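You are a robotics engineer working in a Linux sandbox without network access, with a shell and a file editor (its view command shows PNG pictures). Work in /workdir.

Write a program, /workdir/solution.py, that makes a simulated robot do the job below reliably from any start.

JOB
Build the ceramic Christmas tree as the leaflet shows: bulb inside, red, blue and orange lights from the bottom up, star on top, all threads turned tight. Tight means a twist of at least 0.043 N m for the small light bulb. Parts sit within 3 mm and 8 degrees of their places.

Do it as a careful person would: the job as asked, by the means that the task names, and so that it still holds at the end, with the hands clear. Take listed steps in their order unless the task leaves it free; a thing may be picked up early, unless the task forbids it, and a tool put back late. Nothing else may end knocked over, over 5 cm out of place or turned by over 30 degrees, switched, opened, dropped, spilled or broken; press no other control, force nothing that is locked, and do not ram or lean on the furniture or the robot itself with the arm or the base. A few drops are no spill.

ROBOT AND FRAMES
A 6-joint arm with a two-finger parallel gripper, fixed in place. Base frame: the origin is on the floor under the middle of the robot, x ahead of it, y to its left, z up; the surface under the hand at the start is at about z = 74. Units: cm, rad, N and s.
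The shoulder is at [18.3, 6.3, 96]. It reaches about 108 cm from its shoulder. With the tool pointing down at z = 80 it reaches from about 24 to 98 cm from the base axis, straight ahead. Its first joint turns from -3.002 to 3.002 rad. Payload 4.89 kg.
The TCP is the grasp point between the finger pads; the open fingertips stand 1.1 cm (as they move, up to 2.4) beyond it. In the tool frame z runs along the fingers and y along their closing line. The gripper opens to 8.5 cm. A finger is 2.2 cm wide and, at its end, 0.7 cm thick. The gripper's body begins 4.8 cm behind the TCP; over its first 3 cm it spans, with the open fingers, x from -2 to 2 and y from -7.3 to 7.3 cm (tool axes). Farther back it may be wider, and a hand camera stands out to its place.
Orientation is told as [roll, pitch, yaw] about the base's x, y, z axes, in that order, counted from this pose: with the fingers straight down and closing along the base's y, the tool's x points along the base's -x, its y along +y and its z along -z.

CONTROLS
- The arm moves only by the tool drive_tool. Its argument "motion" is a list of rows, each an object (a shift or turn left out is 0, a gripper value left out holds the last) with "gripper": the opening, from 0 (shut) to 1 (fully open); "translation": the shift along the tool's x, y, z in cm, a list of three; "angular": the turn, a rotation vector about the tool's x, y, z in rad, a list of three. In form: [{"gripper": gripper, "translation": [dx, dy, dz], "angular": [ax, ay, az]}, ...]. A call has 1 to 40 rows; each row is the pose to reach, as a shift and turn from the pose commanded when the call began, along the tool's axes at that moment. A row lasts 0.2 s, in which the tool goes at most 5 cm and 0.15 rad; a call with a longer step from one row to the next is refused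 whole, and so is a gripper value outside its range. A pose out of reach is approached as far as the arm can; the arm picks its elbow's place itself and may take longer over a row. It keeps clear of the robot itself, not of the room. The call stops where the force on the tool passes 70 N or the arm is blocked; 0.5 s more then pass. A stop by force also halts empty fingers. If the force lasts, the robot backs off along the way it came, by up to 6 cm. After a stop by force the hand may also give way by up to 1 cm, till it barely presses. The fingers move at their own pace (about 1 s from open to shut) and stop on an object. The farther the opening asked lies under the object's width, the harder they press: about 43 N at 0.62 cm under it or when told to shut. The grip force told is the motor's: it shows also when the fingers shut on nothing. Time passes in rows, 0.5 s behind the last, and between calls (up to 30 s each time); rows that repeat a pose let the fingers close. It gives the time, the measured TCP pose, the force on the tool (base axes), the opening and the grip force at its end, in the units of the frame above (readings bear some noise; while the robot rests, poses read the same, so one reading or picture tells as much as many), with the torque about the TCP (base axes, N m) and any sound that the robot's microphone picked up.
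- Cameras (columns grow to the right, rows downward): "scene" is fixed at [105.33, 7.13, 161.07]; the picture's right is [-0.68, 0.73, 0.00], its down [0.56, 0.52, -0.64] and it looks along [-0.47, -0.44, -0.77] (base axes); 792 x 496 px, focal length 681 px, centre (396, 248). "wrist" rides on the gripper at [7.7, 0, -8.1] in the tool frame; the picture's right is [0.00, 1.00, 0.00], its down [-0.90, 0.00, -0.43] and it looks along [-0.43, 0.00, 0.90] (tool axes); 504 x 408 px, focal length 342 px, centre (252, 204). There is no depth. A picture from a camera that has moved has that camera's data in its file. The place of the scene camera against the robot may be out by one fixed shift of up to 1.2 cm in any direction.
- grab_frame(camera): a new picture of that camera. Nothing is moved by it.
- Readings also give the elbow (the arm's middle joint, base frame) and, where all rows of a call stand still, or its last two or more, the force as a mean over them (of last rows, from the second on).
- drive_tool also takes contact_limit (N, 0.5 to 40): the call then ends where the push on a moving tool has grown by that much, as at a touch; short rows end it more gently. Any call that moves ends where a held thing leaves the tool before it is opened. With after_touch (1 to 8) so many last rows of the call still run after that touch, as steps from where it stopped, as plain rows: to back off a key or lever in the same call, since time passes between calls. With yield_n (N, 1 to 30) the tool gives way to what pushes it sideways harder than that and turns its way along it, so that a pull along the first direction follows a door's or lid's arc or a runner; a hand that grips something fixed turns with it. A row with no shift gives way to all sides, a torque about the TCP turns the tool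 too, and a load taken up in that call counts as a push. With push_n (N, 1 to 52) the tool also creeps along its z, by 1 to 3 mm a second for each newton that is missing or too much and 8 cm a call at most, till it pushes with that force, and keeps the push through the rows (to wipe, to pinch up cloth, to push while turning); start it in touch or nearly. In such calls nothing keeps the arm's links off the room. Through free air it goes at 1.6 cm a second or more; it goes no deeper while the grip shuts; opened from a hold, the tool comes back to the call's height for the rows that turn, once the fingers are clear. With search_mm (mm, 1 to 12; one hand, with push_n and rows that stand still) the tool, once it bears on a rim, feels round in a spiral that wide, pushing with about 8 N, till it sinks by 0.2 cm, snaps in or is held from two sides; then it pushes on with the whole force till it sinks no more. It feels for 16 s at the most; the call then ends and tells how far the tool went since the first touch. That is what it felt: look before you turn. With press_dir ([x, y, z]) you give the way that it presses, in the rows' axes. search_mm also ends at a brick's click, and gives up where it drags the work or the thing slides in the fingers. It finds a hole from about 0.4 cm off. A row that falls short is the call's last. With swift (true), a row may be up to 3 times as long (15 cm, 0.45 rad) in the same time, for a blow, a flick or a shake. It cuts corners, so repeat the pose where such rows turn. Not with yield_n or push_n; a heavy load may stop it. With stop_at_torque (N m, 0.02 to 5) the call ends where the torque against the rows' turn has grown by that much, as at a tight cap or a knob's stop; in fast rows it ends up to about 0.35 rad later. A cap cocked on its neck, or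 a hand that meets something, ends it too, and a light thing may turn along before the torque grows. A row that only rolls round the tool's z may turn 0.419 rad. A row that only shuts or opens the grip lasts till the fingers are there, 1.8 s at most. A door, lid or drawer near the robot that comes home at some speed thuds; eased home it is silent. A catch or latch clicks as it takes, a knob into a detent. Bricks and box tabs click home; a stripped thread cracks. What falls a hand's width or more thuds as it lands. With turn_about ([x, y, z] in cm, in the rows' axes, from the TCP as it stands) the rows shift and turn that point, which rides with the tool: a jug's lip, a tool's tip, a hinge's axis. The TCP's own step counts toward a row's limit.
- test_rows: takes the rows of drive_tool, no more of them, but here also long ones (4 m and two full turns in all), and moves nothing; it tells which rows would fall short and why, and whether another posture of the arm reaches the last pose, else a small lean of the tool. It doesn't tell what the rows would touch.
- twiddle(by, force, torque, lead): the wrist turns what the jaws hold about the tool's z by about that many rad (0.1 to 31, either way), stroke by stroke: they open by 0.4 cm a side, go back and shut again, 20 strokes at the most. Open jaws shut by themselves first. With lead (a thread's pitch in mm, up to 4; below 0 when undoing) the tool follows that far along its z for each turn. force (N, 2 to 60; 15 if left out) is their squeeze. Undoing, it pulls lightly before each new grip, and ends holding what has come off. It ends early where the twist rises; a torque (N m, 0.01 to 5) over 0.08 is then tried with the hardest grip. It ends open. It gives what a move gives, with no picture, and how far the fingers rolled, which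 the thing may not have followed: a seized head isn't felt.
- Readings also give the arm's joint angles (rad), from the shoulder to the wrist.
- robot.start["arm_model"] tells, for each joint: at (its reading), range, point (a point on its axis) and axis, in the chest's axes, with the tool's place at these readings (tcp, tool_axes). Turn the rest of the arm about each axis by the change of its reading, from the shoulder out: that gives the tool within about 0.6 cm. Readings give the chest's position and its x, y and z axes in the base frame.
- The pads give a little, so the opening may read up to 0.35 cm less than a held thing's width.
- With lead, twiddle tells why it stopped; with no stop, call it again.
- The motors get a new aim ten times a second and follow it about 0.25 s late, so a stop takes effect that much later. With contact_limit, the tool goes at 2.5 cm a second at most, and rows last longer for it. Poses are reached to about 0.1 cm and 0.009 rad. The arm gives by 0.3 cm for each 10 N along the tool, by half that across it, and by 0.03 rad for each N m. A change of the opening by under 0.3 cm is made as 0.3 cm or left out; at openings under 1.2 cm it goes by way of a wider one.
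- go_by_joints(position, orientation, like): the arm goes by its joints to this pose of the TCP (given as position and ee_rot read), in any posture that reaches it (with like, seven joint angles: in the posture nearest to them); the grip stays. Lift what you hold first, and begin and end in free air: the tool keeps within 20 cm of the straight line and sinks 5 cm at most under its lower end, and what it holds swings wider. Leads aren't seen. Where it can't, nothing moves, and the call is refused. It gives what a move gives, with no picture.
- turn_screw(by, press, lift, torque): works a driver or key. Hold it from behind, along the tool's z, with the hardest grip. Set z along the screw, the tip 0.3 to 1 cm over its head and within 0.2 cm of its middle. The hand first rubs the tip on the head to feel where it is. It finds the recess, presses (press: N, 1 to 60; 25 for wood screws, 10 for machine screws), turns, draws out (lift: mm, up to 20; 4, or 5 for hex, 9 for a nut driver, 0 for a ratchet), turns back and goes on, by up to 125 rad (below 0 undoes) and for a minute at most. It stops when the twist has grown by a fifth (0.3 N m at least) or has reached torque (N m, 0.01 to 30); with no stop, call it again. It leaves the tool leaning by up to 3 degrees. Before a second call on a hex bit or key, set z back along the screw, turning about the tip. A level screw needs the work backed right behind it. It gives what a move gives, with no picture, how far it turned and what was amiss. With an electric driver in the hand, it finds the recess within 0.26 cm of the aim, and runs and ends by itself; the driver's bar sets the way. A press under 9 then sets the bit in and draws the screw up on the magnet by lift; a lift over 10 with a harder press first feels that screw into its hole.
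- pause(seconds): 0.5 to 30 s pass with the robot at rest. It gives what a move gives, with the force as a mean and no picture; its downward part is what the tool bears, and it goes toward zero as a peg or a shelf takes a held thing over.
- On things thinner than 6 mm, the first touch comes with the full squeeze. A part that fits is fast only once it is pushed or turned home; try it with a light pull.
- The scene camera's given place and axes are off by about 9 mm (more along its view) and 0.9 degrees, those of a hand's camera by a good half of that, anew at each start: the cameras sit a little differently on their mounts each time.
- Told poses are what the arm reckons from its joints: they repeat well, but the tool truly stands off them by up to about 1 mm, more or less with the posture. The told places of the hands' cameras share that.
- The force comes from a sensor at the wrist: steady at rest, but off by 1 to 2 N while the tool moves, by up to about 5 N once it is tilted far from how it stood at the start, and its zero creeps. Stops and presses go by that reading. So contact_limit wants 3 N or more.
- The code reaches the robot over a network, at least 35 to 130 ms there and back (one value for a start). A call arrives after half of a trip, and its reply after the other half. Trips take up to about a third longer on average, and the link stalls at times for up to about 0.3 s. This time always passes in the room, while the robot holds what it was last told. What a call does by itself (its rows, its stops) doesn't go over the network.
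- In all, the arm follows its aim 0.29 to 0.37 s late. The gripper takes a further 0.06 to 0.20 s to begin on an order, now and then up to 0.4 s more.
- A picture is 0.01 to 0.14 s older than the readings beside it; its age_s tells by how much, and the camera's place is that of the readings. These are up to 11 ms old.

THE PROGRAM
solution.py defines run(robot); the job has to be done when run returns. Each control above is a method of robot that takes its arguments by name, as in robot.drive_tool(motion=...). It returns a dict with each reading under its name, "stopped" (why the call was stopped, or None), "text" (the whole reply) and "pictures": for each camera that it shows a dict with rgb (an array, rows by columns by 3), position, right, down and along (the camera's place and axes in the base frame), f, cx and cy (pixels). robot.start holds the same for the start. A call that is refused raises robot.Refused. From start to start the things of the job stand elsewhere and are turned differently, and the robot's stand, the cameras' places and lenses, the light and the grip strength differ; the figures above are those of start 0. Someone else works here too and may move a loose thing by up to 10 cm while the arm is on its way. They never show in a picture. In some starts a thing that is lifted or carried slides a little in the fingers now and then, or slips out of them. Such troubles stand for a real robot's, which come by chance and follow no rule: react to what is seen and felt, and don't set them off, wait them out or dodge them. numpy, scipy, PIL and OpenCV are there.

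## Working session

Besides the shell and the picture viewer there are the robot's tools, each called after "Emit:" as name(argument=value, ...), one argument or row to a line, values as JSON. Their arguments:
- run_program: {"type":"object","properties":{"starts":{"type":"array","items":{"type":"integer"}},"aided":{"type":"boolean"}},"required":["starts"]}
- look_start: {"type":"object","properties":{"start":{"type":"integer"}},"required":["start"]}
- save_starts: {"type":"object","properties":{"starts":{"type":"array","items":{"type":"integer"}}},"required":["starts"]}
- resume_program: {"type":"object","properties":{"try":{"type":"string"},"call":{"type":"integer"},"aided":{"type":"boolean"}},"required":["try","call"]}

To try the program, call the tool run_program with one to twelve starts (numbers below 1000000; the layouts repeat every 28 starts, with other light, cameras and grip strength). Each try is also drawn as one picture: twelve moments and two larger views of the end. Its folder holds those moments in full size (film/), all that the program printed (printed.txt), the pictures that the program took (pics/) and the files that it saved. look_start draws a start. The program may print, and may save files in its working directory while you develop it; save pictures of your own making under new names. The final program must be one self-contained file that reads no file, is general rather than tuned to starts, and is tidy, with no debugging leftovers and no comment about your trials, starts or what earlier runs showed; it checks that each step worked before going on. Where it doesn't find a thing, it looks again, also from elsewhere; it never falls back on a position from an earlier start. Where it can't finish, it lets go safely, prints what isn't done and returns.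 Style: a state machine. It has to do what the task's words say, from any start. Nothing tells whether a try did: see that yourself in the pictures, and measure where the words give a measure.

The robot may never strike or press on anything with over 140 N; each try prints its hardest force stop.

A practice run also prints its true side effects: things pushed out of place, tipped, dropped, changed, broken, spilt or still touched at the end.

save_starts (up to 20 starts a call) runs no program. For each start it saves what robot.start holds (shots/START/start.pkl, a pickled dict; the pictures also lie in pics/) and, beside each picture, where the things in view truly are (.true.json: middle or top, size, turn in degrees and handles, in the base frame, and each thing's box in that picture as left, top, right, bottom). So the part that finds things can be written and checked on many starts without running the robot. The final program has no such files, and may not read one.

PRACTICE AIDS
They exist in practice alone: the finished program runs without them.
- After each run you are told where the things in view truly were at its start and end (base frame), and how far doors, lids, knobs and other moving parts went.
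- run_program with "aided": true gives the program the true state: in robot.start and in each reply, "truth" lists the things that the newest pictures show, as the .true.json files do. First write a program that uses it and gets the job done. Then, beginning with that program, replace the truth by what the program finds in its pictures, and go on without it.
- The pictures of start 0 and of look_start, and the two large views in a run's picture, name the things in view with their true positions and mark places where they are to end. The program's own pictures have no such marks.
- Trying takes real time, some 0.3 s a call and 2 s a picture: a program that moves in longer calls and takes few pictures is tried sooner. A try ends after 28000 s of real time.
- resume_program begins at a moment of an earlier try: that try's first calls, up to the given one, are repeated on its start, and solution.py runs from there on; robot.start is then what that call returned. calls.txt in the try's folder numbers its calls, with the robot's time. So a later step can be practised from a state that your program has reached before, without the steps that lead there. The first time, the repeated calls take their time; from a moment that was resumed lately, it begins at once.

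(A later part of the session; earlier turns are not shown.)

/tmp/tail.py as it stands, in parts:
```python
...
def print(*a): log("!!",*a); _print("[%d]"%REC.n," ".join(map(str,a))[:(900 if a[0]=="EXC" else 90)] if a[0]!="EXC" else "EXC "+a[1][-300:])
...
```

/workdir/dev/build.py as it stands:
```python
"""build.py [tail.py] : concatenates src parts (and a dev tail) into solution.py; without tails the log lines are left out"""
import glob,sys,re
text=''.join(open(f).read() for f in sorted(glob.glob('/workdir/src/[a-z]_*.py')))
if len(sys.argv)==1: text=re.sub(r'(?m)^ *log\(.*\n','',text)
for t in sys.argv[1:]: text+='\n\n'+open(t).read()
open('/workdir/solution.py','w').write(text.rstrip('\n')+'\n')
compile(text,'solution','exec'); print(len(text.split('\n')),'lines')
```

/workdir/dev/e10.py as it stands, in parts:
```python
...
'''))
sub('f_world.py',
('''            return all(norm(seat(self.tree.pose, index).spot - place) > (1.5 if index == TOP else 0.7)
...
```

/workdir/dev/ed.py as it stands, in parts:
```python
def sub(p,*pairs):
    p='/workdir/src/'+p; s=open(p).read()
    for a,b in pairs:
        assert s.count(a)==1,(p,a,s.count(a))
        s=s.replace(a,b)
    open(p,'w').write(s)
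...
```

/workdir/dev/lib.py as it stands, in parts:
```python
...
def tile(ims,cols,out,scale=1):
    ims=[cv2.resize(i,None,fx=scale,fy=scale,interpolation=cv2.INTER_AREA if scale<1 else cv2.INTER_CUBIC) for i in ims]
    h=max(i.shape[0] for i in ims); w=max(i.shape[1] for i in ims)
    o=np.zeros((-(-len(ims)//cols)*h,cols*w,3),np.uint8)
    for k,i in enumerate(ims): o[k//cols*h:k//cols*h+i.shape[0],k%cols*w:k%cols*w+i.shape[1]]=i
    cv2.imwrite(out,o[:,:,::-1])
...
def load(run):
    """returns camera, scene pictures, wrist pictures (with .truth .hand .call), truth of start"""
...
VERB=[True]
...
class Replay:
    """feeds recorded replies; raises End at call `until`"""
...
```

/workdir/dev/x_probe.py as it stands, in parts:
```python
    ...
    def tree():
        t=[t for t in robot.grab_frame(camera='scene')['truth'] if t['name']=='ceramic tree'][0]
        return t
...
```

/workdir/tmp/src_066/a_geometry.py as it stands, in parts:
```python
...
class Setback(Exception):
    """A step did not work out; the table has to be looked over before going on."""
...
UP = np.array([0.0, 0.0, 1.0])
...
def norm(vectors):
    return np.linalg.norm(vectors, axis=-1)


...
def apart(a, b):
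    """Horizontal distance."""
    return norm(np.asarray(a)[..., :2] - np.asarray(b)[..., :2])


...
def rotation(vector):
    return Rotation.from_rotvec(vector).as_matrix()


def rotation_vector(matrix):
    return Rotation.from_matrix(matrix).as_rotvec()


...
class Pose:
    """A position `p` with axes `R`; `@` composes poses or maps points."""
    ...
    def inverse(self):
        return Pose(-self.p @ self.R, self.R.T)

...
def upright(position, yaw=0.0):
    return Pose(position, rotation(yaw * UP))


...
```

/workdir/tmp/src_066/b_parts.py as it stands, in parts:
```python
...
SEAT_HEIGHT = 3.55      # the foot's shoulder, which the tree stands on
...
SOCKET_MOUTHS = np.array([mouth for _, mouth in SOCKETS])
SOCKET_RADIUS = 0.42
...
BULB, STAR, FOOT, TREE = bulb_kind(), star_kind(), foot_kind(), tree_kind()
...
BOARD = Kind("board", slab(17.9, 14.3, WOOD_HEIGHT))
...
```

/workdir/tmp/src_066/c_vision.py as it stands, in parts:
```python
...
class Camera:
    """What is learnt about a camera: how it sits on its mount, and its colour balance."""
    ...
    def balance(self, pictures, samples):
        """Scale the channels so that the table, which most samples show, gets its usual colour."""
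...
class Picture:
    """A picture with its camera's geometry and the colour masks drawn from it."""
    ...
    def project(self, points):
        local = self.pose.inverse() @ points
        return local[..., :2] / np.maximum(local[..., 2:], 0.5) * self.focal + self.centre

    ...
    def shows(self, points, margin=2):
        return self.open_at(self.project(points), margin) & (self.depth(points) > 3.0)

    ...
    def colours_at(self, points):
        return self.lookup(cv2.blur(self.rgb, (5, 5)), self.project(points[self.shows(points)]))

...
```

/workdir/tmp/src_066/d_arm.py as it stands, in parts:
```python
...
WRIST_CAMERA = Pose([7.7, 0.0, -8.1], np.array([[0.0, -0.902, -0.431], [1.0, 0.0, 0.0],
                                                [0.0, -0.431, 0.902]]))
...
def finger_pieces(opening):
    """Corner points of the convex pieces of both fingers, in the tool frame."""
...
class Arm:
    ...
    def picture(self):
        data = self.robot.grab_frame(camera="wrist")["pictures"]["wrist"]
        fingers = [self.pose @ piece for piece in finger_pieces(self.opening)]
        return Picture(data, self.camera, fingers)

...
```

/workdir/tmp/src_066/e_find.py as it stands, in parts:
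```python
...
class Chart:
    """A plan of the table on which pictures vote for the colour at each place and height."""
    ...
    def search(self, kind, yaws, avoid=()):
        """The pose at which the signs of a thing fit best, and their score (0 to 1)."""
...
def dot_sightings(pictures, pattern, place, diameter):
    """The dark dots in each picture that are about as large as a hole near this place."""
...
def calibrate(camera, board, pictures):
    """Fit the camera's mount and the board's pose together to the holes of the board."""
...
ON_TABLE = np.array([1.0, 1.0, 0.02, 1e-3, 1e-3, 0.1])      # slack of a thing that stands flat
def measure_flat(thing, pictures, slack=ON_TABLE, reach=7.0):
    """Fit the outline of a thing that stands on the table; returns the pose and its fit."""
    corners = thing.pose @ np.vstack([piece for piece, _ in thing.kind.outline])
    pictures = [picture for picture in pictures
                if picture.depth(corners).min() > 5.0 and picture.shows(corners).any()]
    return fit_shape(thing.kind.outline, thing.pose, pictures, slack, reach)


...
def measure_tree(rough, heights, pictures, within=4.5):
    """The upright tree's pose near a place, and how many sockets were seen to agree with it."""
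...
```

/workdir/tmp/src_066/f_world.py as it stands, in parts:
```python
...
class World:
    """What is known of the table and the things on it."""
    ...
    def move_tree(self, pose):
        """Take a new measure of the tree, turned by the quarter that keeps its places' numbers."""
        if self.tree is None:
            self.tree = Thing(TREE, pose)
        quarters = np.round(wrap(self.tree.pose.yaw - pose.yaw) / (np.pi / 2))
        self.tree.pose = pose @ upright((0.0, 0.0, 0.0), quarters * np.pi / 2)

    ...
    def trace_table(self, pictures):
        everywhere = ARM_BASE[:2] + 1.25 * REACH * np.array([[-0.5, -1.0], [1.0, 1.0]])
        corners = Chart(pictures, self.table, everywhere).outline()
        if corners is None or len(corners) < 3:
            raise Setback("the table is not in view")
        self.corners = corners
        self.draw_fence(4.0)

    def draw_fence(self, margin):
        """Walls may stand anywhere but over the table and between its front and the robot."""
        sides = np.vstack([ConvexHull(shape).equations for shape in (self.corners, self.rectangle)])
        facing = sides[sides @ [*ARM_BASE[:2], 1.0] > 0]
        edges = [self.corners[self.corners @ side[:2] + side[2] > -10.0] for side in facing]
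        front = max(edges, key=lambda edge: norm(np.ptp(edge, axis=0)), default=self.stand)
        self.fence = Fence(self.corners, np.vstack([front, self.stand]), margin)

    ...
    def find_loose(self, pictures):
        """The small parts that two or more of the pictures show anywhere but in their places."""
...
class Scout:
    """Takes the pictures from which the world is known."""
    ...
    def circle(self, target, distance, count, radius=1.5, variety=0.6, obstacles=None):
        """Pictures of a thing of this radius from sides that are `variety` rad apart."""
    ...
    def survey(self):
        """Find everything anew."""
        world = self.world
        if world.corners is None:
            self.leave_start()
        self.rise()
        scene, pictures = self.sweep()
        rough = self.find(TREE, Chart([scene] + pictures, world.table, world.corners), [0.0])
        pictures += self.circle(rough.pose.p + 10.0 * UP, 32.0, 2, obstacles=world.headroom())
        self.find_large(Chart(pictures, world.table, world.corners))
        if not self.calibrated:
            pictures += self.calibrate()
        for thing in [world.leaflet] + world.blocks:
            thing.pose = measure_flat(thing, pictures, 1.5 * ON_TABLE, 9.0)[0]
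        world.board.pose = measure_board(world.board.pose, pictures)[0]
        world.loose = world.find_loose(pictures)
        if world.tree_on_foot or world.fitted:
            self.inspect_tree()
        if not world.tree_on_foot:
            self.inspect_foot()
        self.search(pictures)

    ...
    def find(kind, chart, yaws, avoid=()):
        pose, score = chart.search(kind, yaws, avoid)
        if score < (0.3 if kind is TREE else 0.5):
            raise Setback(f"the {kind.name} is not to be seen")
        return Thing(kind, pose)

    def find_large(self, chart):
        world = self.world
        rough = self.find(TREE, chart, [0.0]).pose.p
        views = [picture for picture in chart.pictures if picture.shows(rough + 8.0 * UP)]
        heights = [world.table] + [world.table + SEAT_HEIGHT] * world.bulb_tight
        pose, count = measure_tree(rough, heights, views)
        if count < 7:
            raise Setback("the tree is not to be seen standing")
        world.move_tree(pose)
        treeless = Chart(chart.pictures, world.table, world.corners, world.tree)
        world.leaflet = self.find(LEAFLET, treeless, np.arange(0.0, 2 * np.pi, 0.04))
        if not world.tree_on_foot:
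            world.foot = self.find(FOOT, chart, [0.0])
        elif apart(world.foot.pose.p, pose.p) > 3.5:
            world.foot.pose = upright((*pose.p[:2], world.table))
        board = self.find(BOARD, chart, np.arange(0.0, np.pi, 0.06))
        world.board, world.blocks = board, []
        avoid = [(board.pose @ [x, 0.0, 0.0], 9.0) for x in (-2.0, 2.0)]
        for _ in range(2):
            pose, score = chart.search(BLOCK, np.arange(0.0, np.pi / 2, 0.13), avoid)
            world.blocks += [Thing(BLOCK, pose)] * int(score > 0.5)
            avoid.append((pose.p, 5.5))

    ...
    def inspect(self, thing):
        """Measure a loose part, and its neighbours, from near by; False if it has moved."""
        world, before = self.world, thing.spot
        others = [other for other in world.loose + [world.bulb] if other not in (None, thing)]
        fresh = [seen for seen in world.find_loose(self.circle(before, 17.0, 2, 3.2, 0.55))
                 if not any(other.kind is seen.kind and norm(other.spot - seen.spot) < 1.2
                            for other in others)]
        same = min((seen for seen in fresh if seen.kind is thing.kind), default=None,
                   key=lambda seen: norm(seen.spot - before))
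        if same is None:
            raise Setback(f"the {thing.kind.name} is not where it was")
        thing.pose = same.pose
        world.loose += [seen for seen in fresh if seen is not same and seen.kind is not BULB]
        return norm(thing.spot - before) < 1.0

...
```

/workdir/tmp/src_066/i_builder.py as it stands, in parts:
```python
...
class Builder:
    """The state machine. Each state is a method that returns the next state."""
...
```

View /tmp/a.png

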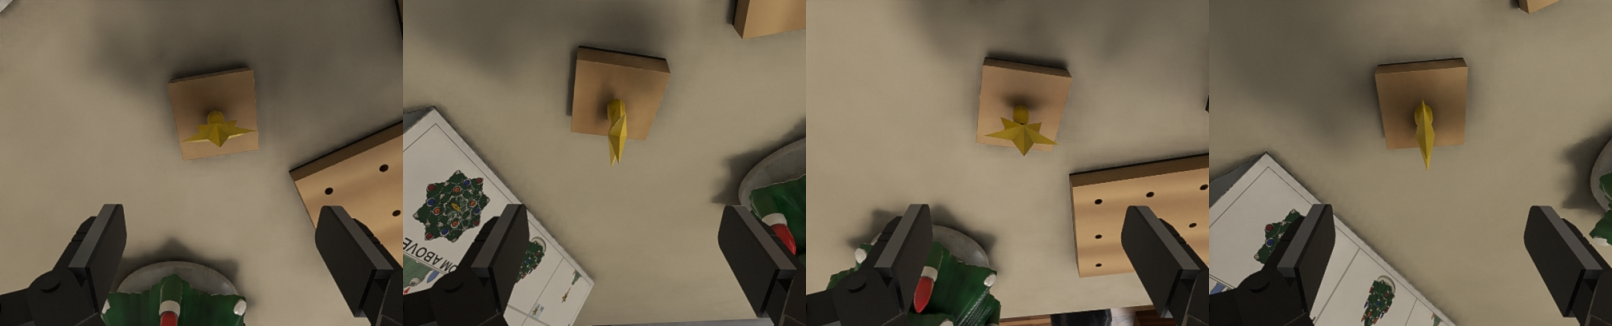

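View /tmp/b.png

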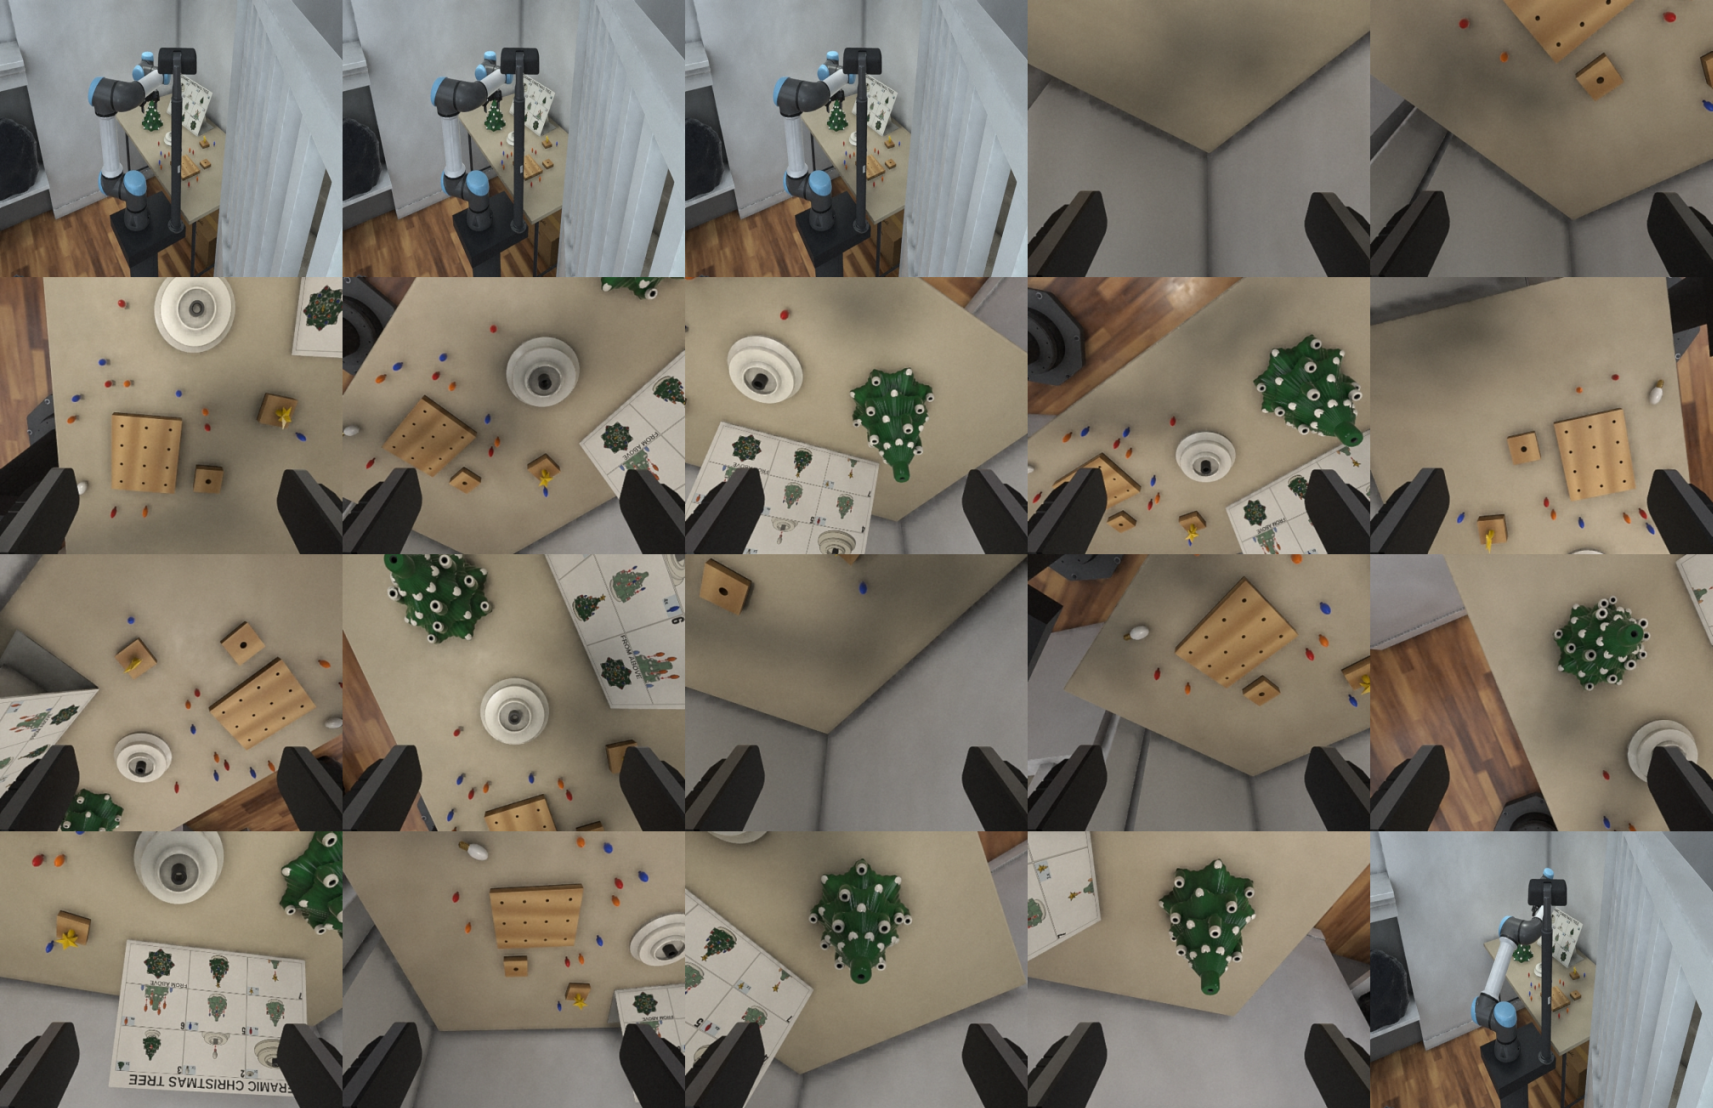

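```bash
cd /workdir; sed -n 1,250p src/c_vision.py; cat runs/067_start405/pics/044_wrist.json
```

```text
# ---------------------------------------------------------------------------------------------
# Pictures
# ---------------------------------------------------------------------------------------------

TABLE_CHROMA = np.array([0.09, -0.18])      # log(R/G) and log(B/G) of the table top
TABLE_BRIGHTNESS = 145.0
CONTRASTS = {"red": (1.0, -1.25, 0.0), "orange": (1.0, -1.25, 0.0), "blue": (-0.5, -0.55, 1.0),
             "yellow": (0.0, 1.0, -1.4), "brass": (0.3, 0.7, -1.5), "green": (-1.6, 1.5, 0.0),
             "white": (-0.6, 0.0, 1.0), "dark": (-0.2, -0.3, -0.2), "wood": (0.75, 0.0, -1.1)}


def chroma(image):
    logs = np.log(image + 4.0)
    return logs[..., 0] - logs[..., 1], logs[..., 2] - logs[..., 1]


def sample(image, pixels):
    pixels = np.asarray(pixels, np.float32)
    return cv2.remap(image, pixels[..., 0], pixels[..., 1], cv2.INTER_LINEAR,
                     borderMode=cv2.BORDER_REPLICATE)


def paint_hull(canvas, pixels):
    hull = cv2.convexHull(np.round(np.asarray(pixels) * 16).astype(np.int32))
    cv2.fillConvexPoly(canvas, hull, 1, shift=4)


class Camera:
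    """What is learnt about a camera: how it sits on its mount, and its colour balance."""

    def __init__(self):
        self.mount = Pose()
        self.gain = np.ones(3, np.float32)

    def balance(self, pictures, samples):
        """Scale the channels so that the table, which most samples show, gets its usual colour."""
        samples = samples[samples[:, 1] > 60][::len(samples) // 1000 + 1]
        if len(samples) < 10:
            return
        guesses = np.stack(chroma(samples), 1)
        crowds = cKDTree(guesses).query_ball_point(guesses, 0.04, return_length=True)
        middle = guesses[np.argmax(crowds)]
        shade = 0.6 * np.median(samples[norm(guesses - middle) < 0.04, 1])
        pixels = np.vstack([cv2.blur(picture.rgb, (5, 5))[::6, ::6].reshape(-1, 3)
                            for picture in pictures] + [samples]).astype(np.float32)
        colours = np.stack(chroma(pixels), 1)
        for _ in range(3):
            table = (norm(colours - middle) < 0.04) & (pixels[:, 1] > shade)
            middle = np.median(colours[table], 0)
        red, blue = np.exp(TABLE_CHROMA - middle)
        self.gain = np.float32([red, 1.0, blue]) * TABLE_BRIGHTNESS / np.median(pixels[table, 1])
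        for picture in pictures:
            picture.forget()


class Picture:
    """A picture with its camera's geometry and the colour masks drawn from it."""

    def __init__(self, data, camera, fingers=()):
        self.rgb, self.camera = data["rgb"], camera
        self.told = Pose(data["position"], np.c_[data["right"], data["down"], data["along"]])
        self.focal = data["f"]
        self.centre = np.array([data["cx"], data["cy"]]) - 0.5
        self.size = np.array(self.rgb.shape[1::-1])
        hidden = np.zeros(self.rgb.shape[:2], np.uint8)
        for corners in fingers:
            paint_hull(hidden, self.project(corners))
        self.hidden = hidden > 0
        self.forget()

    def forget(self):
        self._masks, self._contrasts = None, {}

    @property
    def pose(self):
        return self.told @ self.camera.mount

    def depth(self, points):
        return (self.pose.inverse() @ points)[..., 2]

    def project(self, points):
        local = self.pose.inverse() @ points
        return local[..., :2] / np.maximum(local[..., 2:], 0.5) * self.focal + self.centre

    def rays(self, pixels):
        flat = (np.asarray(pixels, float) - self.centre) / self.focal
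        return unit(np.concatenate([flat, np.ones_like(flat[..., :1])], -1) @ self.pose.R.T)

    def on_plane(self, pixels, z):
        rays, eye = self.rays(pixels), self.pose.p
        return eye + rays * ((z - eye[2]) / np.minimum(rays[..., 2:], -1e-3))

    def lookup(self, image, pixels):
        index = np.clip(np.round(pixels), 0, self.size - 1).astype(int)
        return image[index[..., 1], index[..., 0]]

    def open_at(self, pixels, margin=2):
        """Which pixels lie in the picture and clear of the fingers."""
        inside = ((pixels >= margin) & (pixels < self.size - margin)).all(-1)
        return inside & ~self.lookup(self.hidden, pixels)

    def shows(self, points, margin=2):
        return self.open_at(self.project(points), margin) & (self.depth(points) > 3.0)

    def balanced(self):
        return cv2.GaussianBlur(self.rgb.astype(np.float32), (0, 0), 0.6) * self.camera.gain

    def colours_at(self, points):
        return self.lookup(cv2.blur(self.rgb, (5, 5)), self.project(points[self.shows(points)]))

    def colours_round_lights(self):
        """The colours of the ground round small red, orange and blue spots, whatever the cast."""
        ground = cv2.medianBlur(self.rgb, 21)
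        a, b = np.subtract(chroma(cv2.blur(self.rgb, (3, 3))), chroma(ground))
        pale = norm(np.dstack(chroma(ground)) - TABLE_CHROMA) < 0.45
        return ground[pale & ((a > 0.6) | ((b > 0.6) & (a < 0.0)))]

    def mask(self, colour):
        if self._masks is None:
            image = self.balanced()
            (a, b), light = chroma(image), image[..., 1] / TABLE_BRIGHTNESS
            golden = (a > 0.03) & (a < 0.46)
            self._masks = {
                "table": (np.abs(a - 0.09) < 0.07) & (np.abs(b + 0.185) < 0.06) & (light > 0.3),
                "white": (np.abs(a - 0.02) < 0.09) & (b > -0.125) & (b < 0.1) & (light > 0.45),
                "paper": (np.abs(a - 0.04) < 0.09) & (b > -0.17) & (b < 0.05) & (light > 0.45),
                "wood": (a > 0.15) & (a < 0.46) & (b < -0.27) & (b > -0.8),
                "green": (a < -0.13) & (b < -0.06) & (light < 1.1),
                "dark": (light < 0.4) & (np.abs(a) < 0.3) & (np.abs(b) < 0.35),
                "red": (a > 0.62) & (b > -0.1 - 0.45 * a),
                "orange": (a > 0.43) & (b < -0.1 - 0.7 * a) & (b < -0.55) & (image[..., 0] > 70),
                "blue": (b > 0.3) & (b > a + 0.4) & (image[..., 2] > 30),
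                "yellow": golden & (b < -1.05),
                "brass": golden & (b < -0.42),
            }
        return self._masks[colour]

    def contrast(self, colour):
        """An image that is bright on things of this colour and darker around them."""
        if colour not in self._contrasts:
            self._contrasts[colour] = self.balanced() @ np.float32(CONTRASTS[colour])
        return self._contrasts[colour]

    def patches(self, colour):
        """Middles and areas (px^2) of the whole patches of a colour."""
        mask = cv2.morphologyEx(self.mask(colour).astype(np.uint8), cv2.MORPH_CLOSE,
                                np.ones((3, 3), np.uint8))
        _, _, stats, middles = cv2.connectedComponentsWithStats(mask)
        corner, extent, area = stats[:, :2], stats[:, 2:4], stats[:, 4]
        whole = (corner > 0).all(1) & (corner + extent < self.size).all(1) & (area >= 12)
        whole &= self.open_at(np.nan_to_num(middles))
        return middles[whole], area[whole]

    def dots(self):
        """Middles and diameters (px) of the dark, round spots on a brighter ground."""
        grey = self.balanced()[..., :2].mean(2)
        ground = cv2.morphologyEx(grey, cv2.MORPH_CLOSE,
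                                  cv2.getStructuringElement(cv2.MORPH_ELLIPSE, (21, 21)))
        dark = ((grey < 0.55 * ground) & (ground > 55) & ~self.hidden).astype(np.uint8)
        count, labels, stats, _ = cv2.connectedComponentsWithStats(dark, connectivity=4)
        found = []
        for index in range(1, count):
            x, y, width, height, area = stats[index]
            if not (5 <= area <= 330 and area > 0.5 * width * height
                    and 4 <= x < self.size[0] - width - 4 and 4 <= y < self.size[1] - height - 4):
                continue
            window = np.s_[y - 4:y + height + 4, x - 4:x + width + 4]
            spot = (labels[window] == index).astype(np.uint8)
            near = cv2.dilate(spot, np.ones((3, 3), np.uint8))
            rim = grey[window][cv2.dilate(spot, np.ones((5, 5), np.uint8)) > near]
            inner, outer = np.percentile(grey[window][spot > 0], 30), np.percentile(rim, 25)
            if np.percentile(rim, 10) < max(1.5 * inner, 50.0):
                continue
            moments = cv2.moments(near * np.clip(
                (0.9 * outer - grey[window]) / (0.9 * outer - 1.2 * inner), 0.0, 1.0))
            found.append([x - 4 + moments["m10"] / moments["m00"],
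                          y - 4 + moments["m01"] / moments["m00"], max(width, height)])
        found = np.array(found).reshape(-1, 3)
        return found[:, :2], found[:, 2]


# ---------------------------------------------------------------------------------------------
# Fitting shapes to pictures
# ---------------------------------------------------------------------------------------------

def contour(picture, outline, pose):
    """Points along a shape's silhouette: (in its own frame, pixels, outward normals, colour)."""
    hulls = []
    for corners, colour in outline:
        pixels = picture.project(pose @ corners).astype(np.float32)
        order = cv2.convexHull(pixels, returnPoints=False)[:, 0]
        hulls.append((corners[order], pixels[order], colour))
    for corners, pixels, colour in hulls:
        loop = np.r_[np.arange(len(pixels)), 0]
        run = np.r_[0.0, np.cumsum(norm(np.diff(pixels[loop], axis=0)))]
        marks = np.linspace(0.0, run[-1], int(np.clip(run[-1] / 2.5, 10, 70)), endpoint=False)
        points = np.stack([np.interp(marks, run, column) for column in corners[loop].T], 1)
        seen = picture.project(pose @ points)
        normals = unit(np.roll(seen, -1, 0) - np.roll(seen, 1, 0))[:, ::-1] * [1.0, -1.0]
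        normals *= np.sign(np.sum(normals * (seen - seen.mean(0))))
        keep = picture.open_at(seen - 2.5 * normals, 6)
        for _, other, other_colour in hulls:
            if other is not pixels and other_colour == colour:
                keep &= np.array([cv2.pointPolygonTest(other, tuple(map(float, pixel)), False) < 0
                                  for pixel in seen + 1.2 * normals])
        if keep.any():
            yield points[keep], seen[keep], normals[keep], colour


def edge_offsets(picture, pixels, normals, colour, reach):
    """How far along each normal the colour ends; NaN where no edge is seen."""
    steps = np.arange(-reach - 1.0, reach + 1.01, 0.5)
    spots = pixels[:, None] + steps[:, None] * normals[:, None]
    sideways = (normals[:, ::-1] * [1.0, -1.0])[:, None]
    profile = sum(sample(picture.contrast(colour), spots + k * sideways) for k in (-1, 0, 1)) / 3
    drop, steps = profile[:, :-2] - profile[:, 2:], steps[1:-1]
    weighted = drop * np.exp(-0.5 * (steps / reach) ** 2)
    peaks = (drop[:, 1:-1] >= drop[:, :-2]) & (drop[:, 1:-1] >= drop[:, 2:])
    best = np.argmax(weighted[:, 1:-1] * peaks, 1) + 1
    rows = np.arange(len(pixels))
    before, top, after = drop[rows, best - 1], drop[rows, best], drop[rows, best + 1]
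    shift = 0.25 * (before - after) / np.minimum(before - 2 * top + after, -1e-6)
    return np.where((top > 3.5) & peaks[rows, best - 1], steps[best] + shift, np.nan)


def fit_shape(outline, pose, pictures, slack, reach=6.0, frame=None, start=None):
    """Move a shape onto its edges in the pictures.

    `slack` holds how far it may plausibly be from `pose`: three shifts along and three turns
    about the axes of `frame`. Returns the pose and the share of the silhouette that fits.
    """
    frame = Pose(pose.p) if frame is None else frame
    scale = np.r_[slack, 0.4]       # the last unknown is a common bias of the edges, in pixels
    state = np.zeros(7)
    if start is not None:
        state[:3] = (start @ (pose.inverse() @ frame.p) - frame.p) @ frame.R
        state[3:6] = rotation_vector(start.R @ pose.R.T) @ frame.R

    def placed(values):
        return pose.turned(rotation(frame.R @ values[3:6]), frame.p).shifted(frame.R @ values[:3])

    share = 0.0
    for span in (reach, reach, max(reach / 2, 2.5), max(reach / 2, 2.5), 2.5, 2.5):
        current, rows, gaps, weights = placed(state), [], [], []
        nudged = [placed(state + 1e-3 * np.eye(7)[k]) for k in range(6)]
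        for picture in pictures:
            for points, pixels, normals, colour in contour(picture, outline, current):
                slopes = [np.sum((picture.project(other @ points) - pixels) * normals, 1) / 1e-3
                          for other in nudged]
                rows.append(np.c_[np.stack(slopes, 1), np.ones(len(points))])
{"position": [72.37, -40.91, 117.31], "right": [0.5589, 0.8292, -0.0013], "down": [0.6725, -0.4525, 0.5857], "along": [0.4849, -0.3283, -0.8106], "f": 342.5, "cx": 252.0, "cy": 204.0, "age_s": 0.032}
```

```bash
cd /workdir; sed -n '/^def match_pattern/,$p' src/c_vision.py; sed -n '/def picture/,/def /p' src/d_arm.py; sed -n 60,80p dev/lib.py
```

```text
def match_pattern(pattern, poses, sightings, tolerance):
    """Score each pose by how many pattern points have a sighting on them.

    A sighting is (picture, pixels, indices of the pattern points that the pixels may be).
    """
    points = np.array([pose @ pattern for pose in poses])
    scores = np.zeros(len(poses))
    for picture, pixels, indices in sightings:
        if len(pixels):
            gaps = cKDTree(pixels).query(picture.project(points[:, indices]))[0]
            gaps *= picture.depth(points[:, indices]) / picture.focal
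            scores += np.clip(1 - (gaps / tolerance) ** 2, 0.0, None).sum(1)
    return scores


def pair_up(points, sightings, tolerance):
    """The (picture, pattern indices, pixels) of the sightings that lie on these points."""
    pairs = []
    for picture, pixels, indices in sightings:
        if len(pixels):
            indices = np.asarray(indices)
            gaps, nearest = cKDTree(pixels).query(picture.project(points[indices]))
            close = gaps * picture.depth(points[indices]) / picture.focal < tolerance
            if close.any():
                pairs.append((picture, indices[close], pixels[nearest[close]]))
    return pairs


def fit_pattern(pattern, pose, sightings, slack, tolerances=(0.6, 0.3)):
    """Refine a pose on point sightings; returns it with the pairs that were used."""
    def placed(values):
        return Pose(pose.p + values[:3], rotation(values[3:]) @ pose.R)

    def errors(values):
        points = placed(values) @ pattern
        return np.concatenate([(picture.project(points[indices]) - pixels).ravel()
                               for picture, indices, pixels in pairs] + [0.6 * values / slack])

    state, pairs = np.zeros(6), []
    for tolerance in tolerances:
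        pairs = pair_up(placed(state) @ pattern, sightings, tolerance)
        state = least_squares(errors, state, loss="soft_l1", f_scale=0.8, x_scale=slack).x
    return placed(state), pairs


    def picture(self):
        data = self.robot.grab_frame(camera="wrist")["pictures"]["wrist"]
        fingers = [self.pose @ piece for piece in finger_pieces(self.opening)]
        return Picture(data, self.camera, fingers)

    def scene_picture(self):
def replay(run,until=10**9,verb=False):
    r=Replay(run,until); b=Builder(r); VERB[0]=verb
    try: b.run()
    except End: pass
    VERB[0]=True
    return b,r
def surveyed(run):
    r=Replay(run); b=Builder(r); b.scout.survey(); return b,r
def stored_world(run):
    d=pickle.load(open(f'/workdir/tmp/world_{run}.pkl','rb')); K={k.name:k for k in SMALL_KINDS+[LEAFLET,BOARD,FOOT,TREE,BLOCK]}
    w=World(); w.table,w.corners,w.stand,w.fitted=d['table'],d['corners'],d['stand'],d['fitted']; w.draw_fence(1.0)
    T=[Thing(K[n],Pose(p,R)) for n,p,R in d['things']]; w.leaflet,w.board,w.foot,w.tree,w.bulb=T[:5]; w.blocks=[t for t in T if t.kind is BLOCK]; w.loose=[t for t in T[5:] if t.kind is not BLOCK]; w.bulb_tight=True
    return w
```

```bash
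cd /workdir/dev; cat > q41.py <<'E'
from lib import *
def pics_of(run,lo,hi,cam):
    out=[]
    for f in sorted(glob.glob(f'/workdir/runs/{run}/pics/*_wrist.png')):
        n=int(os.path.basename(f).split('_')[0])
        if lo<=n<=hi:
            d=json.load(open(f[:-3]+'json')); d['rgb']=cv2.imread(f)[:,:,::-1].copy()
            hand=Pose(d['position'],np.c_[d['right'],d['down'],d['along']])@WRIST_CAMERA.inverse()
            P=Picture(d,cam,[hand@p for p in finger_pieces(8.5)]); P.n=n; out.append(P)
    return out
if __name__=='__main__':
    cam=Camera(); pics=pics_of('067_start405',7,46,cam)
    spots=np.stack(np.meshgrid(np.arange(20,90,2.),np.arange(-70,-35,2.),[74.]),-1).reshape(-1,3)
    cam.balance(pics,np.vstack([p.colours_at(spots) for p in pics]))
    w=World(); w.trace_table(pics); print(w.corners)
    chart=Chart(pics,74.,w.corners)
    pose,score=chart.search(TREE,[0.0]); print(pose.p,score)
    views=[p for p in pics if p.shows(pose.p+8*UP)]
    print([p.n for p in views])
    pose2,count=measure_tree(pose.p,[74.],views); print(pose2.p,pose2.yaw,count)
    true=upright((87.3,-50.9,74.),np.radians(55))
    ims=[]
    for P in views:
        im=P.rgb.copy()
        for u in dot_sightings([P],SOCKET_MOUTHS,pose.p+8*UP,2*SOCKET_RADIUS)[0][1]: cv2.circle(im,tuple(np.round(u).astype(int)),6,(255,255,0),1)
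        for u in P.project(true@SOCKET_MOUTHS): cv2.circle(im,tuple(np.round(u).astype(int)),1,(255,0,255),2)
        ims.append(im)
    tile(ims,3,'/tmp/a.png')
    # the mount as the board tells it
    more=pics_of('067_start405',48,125,cam)
    board=Chart(pics,74.,w.corners).search(BOARD,np.arange(0,np.pi,0.06))[0]
    print(calibrate(cam,board,[p for p in pics+more if p.shows(board.p,60)]), cam.mount.p, rotation_vector(cam.mount.R))
E
python q41.py
```

```text
[[125.25 -98.5 ]
 [123.75 -27.5 ]
 [  3.75 -27.  ]
 [ -3.75 -29.  ]
 [ -4.25 -99.  ]]
[ 87.75 -50.5   74.  ] 0.707926
[17, 19, 28, 36, 44, 46]
[ 87.19 -50.53  73.65] 0.9536644371296927 6
   log: calibrated 436 median 0.16 doubt 0.006 [-0.17  0.07  1.88] 73.96861883884335
(<lib.Pose object at 0x7f17ccc63110>, np.True_) [-0.17  0.07  1.88] [ 0.   -0.01 -0.  ]
```

View /tmp/a.png

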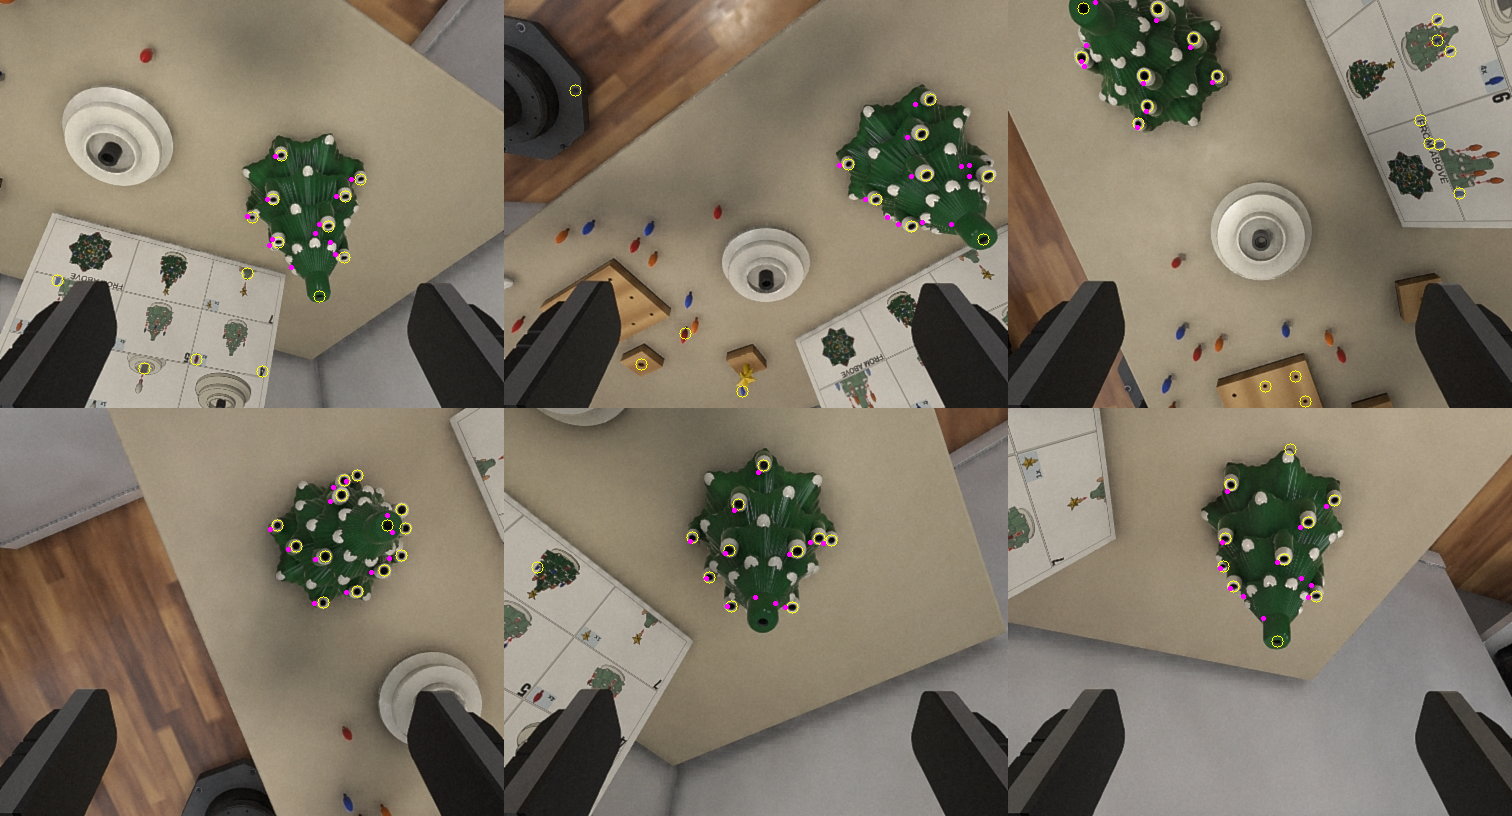

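```bash
cd /workdir; grep -h "calibrated" runs/0[2-6]*/log.txt | sed -E 's/.*doubt [0-9.]+ \[([^]]*)\].*/\1/' | python -c "
import sys,numpy as np
a=np.array([[float(x) for x in l.split()] for l in sys.stdin if len(l.split())==3 and 'cal' not in l]); a=np.unique(a.round(1),axis=0); print(len(a),a.std(0),np.abs(a).max(0)); print(np.sort(a[:,2]))"; grep -h "!! " runs/05[1-9]*/log.txt runs/06*/log.txt | sed -E 's/^\[[0-9]+\] //' | sort | uniq -c | sort -rn
```

```text
93 [0.34402217 0.27862122 0.69036948] [0.9 0.6 1.7]
[-1.3 -1.2 -1.1 -1.1 -1.1 -1.  -1.  -0.9 -0.9 -0.9 -0.8 -0.8 -0.8 -0.8
 -0.7 -0.6 -0.6 -0.6 -0.6 -0.6 -0.6 -0.5 -0.5 -0.4 -0.4 -0.4 -0.4 -0.4
 -0.4 -0.4 -0.3 -0.3 -0.3 -0.3 -0.2 -0.2 -0.2 -0.2 -0.2 -0.2 -0.1 -0.1
 -0.1 -0.1 -0.1  0.  -0.   0.   0.   0.1  0.1  0.1  0.2  0.2  0.2  0.2
  0.2  0.3  0.3  0.3  0.3  0.3  0.4  0.4  0.4  0.5  0.5  0.5  0.5  0.6
  0.6  0.6  0.7  0.7  0.7  0.7  0.8  0.8  0.8  0.8  0.8  0.8  0.9  0.9
  0.9  0.9  0.9  1.1  1.1  1.4  1.6  1.7  1.7]
     46 !! The tree is built.
      7 !! survey: the tree is not to be seen
      7 !! put_away: the hand does not get at the board
      6 !! recover: there is no free spot for the blue light
      4 !! move_foot: the foot is not where it was
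      3 !! place_tree: the tree is not where it was
      3 !! insert_bulb: the fingers did not close on the bulb
      1 !! survey: the leaflet is not to be seen
      1 !! place_tree: the arm stopped: stopped in row 6: the held thing left the tool; the commanded pose is now the measured one
      1 !! insert_bulb: the bulb is not where it was
      1 !! give_up: there is no free spot for the blue light
      1 !! fit_star: the star is not where it was
      1 !! fit_light: there is no free spot for the blue light
      1 !! fit_light: the red light is not where it was
      1 !! fit_light: no free way for the arm
      1 !! Not done: bulb screwed tight, tree on its foot, red light (place 1), red light (place 2), red light (place 3), red light (place 4), blue light (place 5), blue light (place 6), blue light (place 7), blue light (place 8), orange light (place 9), orange light (place 10), orange light (place 11), orange light (place 12), star (place 13).
      1 !! Not done: blue light (place 8), orange light (place 9), orange light (place 10), orange light (place 11), orange light (place 12), star (place 13).
```

```bash
cd /workdir/dev; python - <<'E'
from ed import *
sub('f_world.py',('''            pictures += self.calibrate()
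        for thing''','''            pictures += self.calibrate()
            self.find_tree(Chart(pictures, world.table, world.corners))
        for thing'''),
('''    def find_large(self, chart):
        world = self.world
        rough = self.find(TREE, chart, [0.0]).pose.p
        views = [picture for picture in chart.pictures if picture.shows(rough + 8.0 * UP)]
        heights = [world.table] + [world.table + SEAT_HEIGHT] * world.bulb_tight
        pose, count = measure_tree(rough, heights, views)
        if count < 7:
            raise Setback("the tree is not to be seen standing")
        world.move_tree(pose)
        treeless''','''    def find_tree(self, chart):
        """Measure the tree by its sockets; till the camera is calibrated, a rough place will do."""
        world, rough = self.world, self.find(TREE, chart, [0.0]).pose
        views = [picture for picture in chart.pictures if picture.shows(rough.p + 8.0 * UP)]
        heights = [world.table] + [world.table + SEAT_HEIGHT] * world.bulb_tight
        pose, count = measure_tree(rough.p, heights, views)
        if count < 7 and self.calibrated:
            raise Setback("the tree is not to be seen standing")
        world.move_tree(rough if count < 7 else pose)

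    def find_large(self, chart):
        world = self.world
        self.find_tree(chart)
        treeless'''),
('''        elif apart(world.foot.pose.p, pose.p) > 3.5:
            world.foot.pose = upright((*pose.p[:2], world.table))''','''        elif apart(world.foot.pose.p, world.tree.pose.p) > 3.5:
            world.foot.pose = upright((*world.tree.pose.p[:2], world.table))'''),
('''        world, before = self.world, thing.spot
        others = [other for other in world.loose + [world.bulb] if other not in (None, thing)]
        fresh = [seen for seen in world.find_loose(self.circle(before, 17.0, 2, 3.2, 0.55))
                 if not any(other.kind is seen.kind and norm(other.spot - seen.spot) < 1.2
                            for other in others)]
        same = min((seen for seen in fresh if seen.kind is thing.kind), default=None,
                   key=lambda seen: norm(seen.spot - before))
        if same is None:
            raise Setback(f"the {thing.kind.name} is not where it was")
        thing.pose = same.pose
''','''        world, before, pictures = self.world, thing.spot, []
        others = [other for other in world.loose + [world.bulb] if other not in (None, thing)]
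        for _ in range(2):
            pictures += self.circle(before, 17.0, 2, 3.2, 0.55)
            fresh = [seen for seen in world.find_loose(pictures)
                     if not any(other.kind is seen.kind and norm(other.spot - seen.spot) < 1.2
                                for other in others)]
            alike = [seen for seen in fresh if seen.kind is thing.kind]
            if alike:
                break
        else:
            raise Setback(f"the {thing.kind.name} is not where it was")
        same = min(alike, key=lambda seen: norm(seen.spot - before))
        thing.pose = same.pose
'''))
E
cat > q42.py <<'E'
"""survey steps on recorded pictures with exaggerated mount errors"""
from lib import *
import sys
from multiprocessing import Pool
def one(args):
    run,seed=args
    VERB[0]=False
    rng=np.random.default_rng(seed)
    marks={}
    r=Replay(run); b=Builder(r); sc=b.scout
    ofl,ocal=sc.find_large,sc.calibrate
    def fl(chart): marks.setdefault('pics',list(chart.pictures)); marks.setdefault('corners',b.world.corners); return ofl(chart)
    def cal():
        marks['cal']=ocal(); return marks['cal']
    sc.find_large,sc.calibrate=fl,cal
    try: sc.survey()
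    except (End,Setback) as e: return f'{run} base {e!r}'
    w0=b.world; cam=b.arm.camera; true=cam.mount
    out=[]
    for sgn in (1,-1):
        want=Pose([rng.choice([-.8,.8]),rng.choice([-.8,.8]),2.5*sgn],rotation(rng.choice([-.012,.012],3)))
        allp=marks['pics']+marks['cal']; old=[p.told for p in allp]
        for p in allp: p.told=p.told@true@want.inverse()
        cam.mount=Pose()
        w=World(); w.corners=marks['corners']; s=Scout(b.arm,w); s.circle=lambda *a,**k: marks['cal']; w.draw_fence(1.0)
        try:
            s.find_large(Chart(marks['pics'],w.table,w.corners))
            e0=[apart(x.pose.p,y.pose.p) for x,y in ((w.tree,w0.tree),(w.foot,w0.foot),(w.board,w0.board),(w.leaflet,w0.leaflet))]
            s.calibrate(); s.find_tree(Chart(allp,w.table,w.corners))
            for thing in [w.leaflet]+w.blocks: thing.pose=measure_flat(thing,allp,1.5*ON_TABLE,9.0)[0]
            e1=[norm(x.pose.p-y.pose.p) for x,y in ((w.tree,w0.tree),(w.board,w0.board),(w.leaflet,w0.leaflet))]
            out.append(f'{run} {sgn} rough {np.array(e0)} fine {np.array(e1)} blocks {len(w.blocks)} mount err {norm(cam.mount.p-want.p):.2f}')
        except Setback as e: out.append(f'{run} {sgn} FAIL {e}')
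        for p,t in zip(allp,old): p.told=t
        cam.mount=true
    return '\n'.join(out)
if __name__=='__main__':
    runs=[os.path.basename(d) for d in sorted(glob.glob('/workdir/runs/06[35]_*'))]
    with Pool(int(sys.argv[1])) as P:
        for o in P.imap(one,[(r,k) for k,r in enumerate(runs)]): print(o,flush=True)
E
nproc; time timeout 560 python q42.py $(nproc) 2>&1 | grep -v "^differs"
```

```text
2
063_start326 1 rough [0.87 0.35 0.59 0.81] fine [0.01 0.02 0.02] blocks 2 mount err 0.00
063_start326 -1 rough [1.54 0.76 1.31 2.23] fine [0.01 0.02 0.05] blocks 2 mount err 0.01
063_start327 1 rough [0.81 0.69 0.58 0.88] fine [0.   0.01 0.02] blocks 2 mount err 0.01
063_start327 -1 rough [1.48 1.48 0.54 1.68] fine [0.   0.01 0.  ] blocks 2 mount err 0.00
063_start328 1 rough [0.32 0.23 0.41 0.8 ] fine [0.   0.02 0.  ] blocks 2 mount err 0.00
063_start328 -1 rough [0.64 0.49 0.59 1.9 ] fine [0.01 0.02 0.02] blocks 2 mount err 0.01
063_start329 1 rough [0.54 0.55 0.54 0.95] fine [0.   0.01 0.01] blocks 2 mount err 0.00
063_start329 -1 rough [0.76 0.05 0.28 1.58] fine [0.01 0.01 0.01] blocks 2 mount err 0.01
063_start330 1 rough [1.09 1.44 1.23 1.38] fine [0.01 0.01 0.02] blocks 2 mount err 0.01
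063_start330 -1 rough [1.66 1.7  1.02 0.86] fine [0.01 0.01 0.03] blocks 2 mount err 0.01
063_start331 1 FAIL the holes of the board do not fit the pictures
063_start331 -1 rough [1.89 2.03 1.89 0.3 ] fine [0.   0.02 0.01] blocks 2 mount err 0.00
063_start332 1 rough [1.01 0.49 0.62 1.79] fine [0.   0.01 0.1 ] blocks 2 mount err 0.01
063_start332 -1 rough [1.76 0.82 0.94 0.38] fine [0.01 0.01 0.03] blocks 2 mount err 0.01
063_start333 1 rough [1.09 0.5  1.8  1.77] fine [0.01 0.02 0.08] blocks 2 mount err 0.02
063_start333 -1 FAIL the holes of the board do not fit the pictures
063_start334 1 rough [0.86 0.66 1.23 1.79] fine [0.01 0.02 0.11] blocks 2 mount err 0.00
063_start334 -1 rough [0.58 0.55 0.19 1.28] fine [0.01 0.02 0.05] blocks 2 mount err 0.00
063_start335 1 rough [1.91 1.44 1.66 0.43] fine [0.01 0.   0.02] blocks 2 mount err 0.01
063_start335 -1 rough [1.73 1.11 1.75 1.16] fine [0.01 0.   0.01] blocks 2 mount err 0.01
063_start336 1 rough [2.04 1.68 1.75 1.01] fine [0.02 0.   0.11] blocks 2 mount err 0.02
063_start336 -1 rough [2.14 0.96 1.11 1.59] fine [0.   0.   0.02] blocks 2 mount err 0.01
063_start337 1 rough [1.57 0.24 0.94 2.1 ] fine [0.   0.01 0.01] blocks 2 mount err 0.00
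063_start337 -1 rough [2.16 1.32 0.54 1.65] fine [0.01 0.01 0.01] blocks 2 mount err 0.00
065_start338 1 rough [1.49 1.65 0.85 3.1 ] fine [0.   0.   0.35] blocks 2 mount err 0.00
065_start338 -1 rough [0.2  0.07 0.96 2.53] fine [0.01 0.   0.03] blocks 2 mount err 0.01
065_start339 1 rough [1.57 1.74 1.7  1.51] fine [0.02 0.02 0.03] blocks 2 mount err 0.01
065_start339 -1 rough [0.52 1.5  0.65 1.65] fine [0.01 0.02 0.02] blocks 2 mount err 0.01
065_start340 1 rough [2.47 1.07 1.38 1.26] fine [0.   0.   0.01] blocks 2 mount err 0.00
065_start340 -1 rough [2.61 1.3  1.28 0.97] fine [0.03 0.   0.08] blocks 2 mount err 0.02
065_start341 1 rough [2.03 1.19 0.94 2.28] fine [0.01 0.01 0.02] blocks 2 mount err 0.01
065_start341 -1 rough [1.9  1.5  0.82 1.59] fine [0.01 0.01 0.03] blocks 2 mount err 0.01
065_start344 1 rough [1.87 1.23 0.34 0.62] fine [0.01 0.   0.02] blocks 2 mount err 0.01
065_start344 -1 FAIL the holes of the board do not fit the pictures
065_start346 1 FAIL the holes of the board do not fit the pictures
065_start346 -1 rough [1.08 0.74 0.99 0.51] fine [0.   0.01 0.  ] blocks 2 mount err 0.00
065_start356 1 rough [1.37 0.99 0.77 1.38] fine [0.01 0.01 0.01] blocks 2 mount err 0.00
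065_start356 -1 rough [0.77 0.29 0.63 1.84] fine [0.   0.01 0.01] blocks 2 mount err 0.01
065_start362 1 rough [1.59 0.92 1.11 1.76] fine [0.   0.01 0.03] blocks 2 mount err 0.01
065_start362 -1 FAIL the holes of the board do not fit the pictures
065_start364 1 rough [1.63 0.41 0.51 0.33] fine [0.01 0.   0.03] blocks 2 mount err 0.01
065_start364 -1 rough [3.11 1.86 2.05 2.05] fine [0.01 0.   0.96] blocks 2 mount err 0.01
065_start372 1 rough [1.86 1.65 1.3  1.05] fine [0.01 0.01 0.02] blocks 2 mount err 0.01
065_start372 -1 rough [0.26 0.44 0.96 1.5 ] fine [0.04 0.01 0.13] blocks 2 mount err 0.04
065_start392 1 rough [0.46 1.27 0.62 0.73] fine [0.01 0.01 0.03] blocks 2 mount err 0.00
065_start392 -1 rough [2.35 1.19 0.97 2.3 ] fine [0.   0.01 0.22] blocks 2 mount err 0.00
065_start400 1 rough [1.86 1.09 1.02 1.75] fine [0.   0.01 0.02] blocks 2 mount err 0.01
065_start400 -1 FAIL the holes of the board do not fit the pictures
real	8m39.819s
user	15m49.176s
sys	0m5.389s
```

```bash
cd /workdir; cp -r src tmp/src_068; python dev/build.py; python dev/lint.py; awk 'length>100' solution.py | head
```

```text
2662 lines
undefined set()
```

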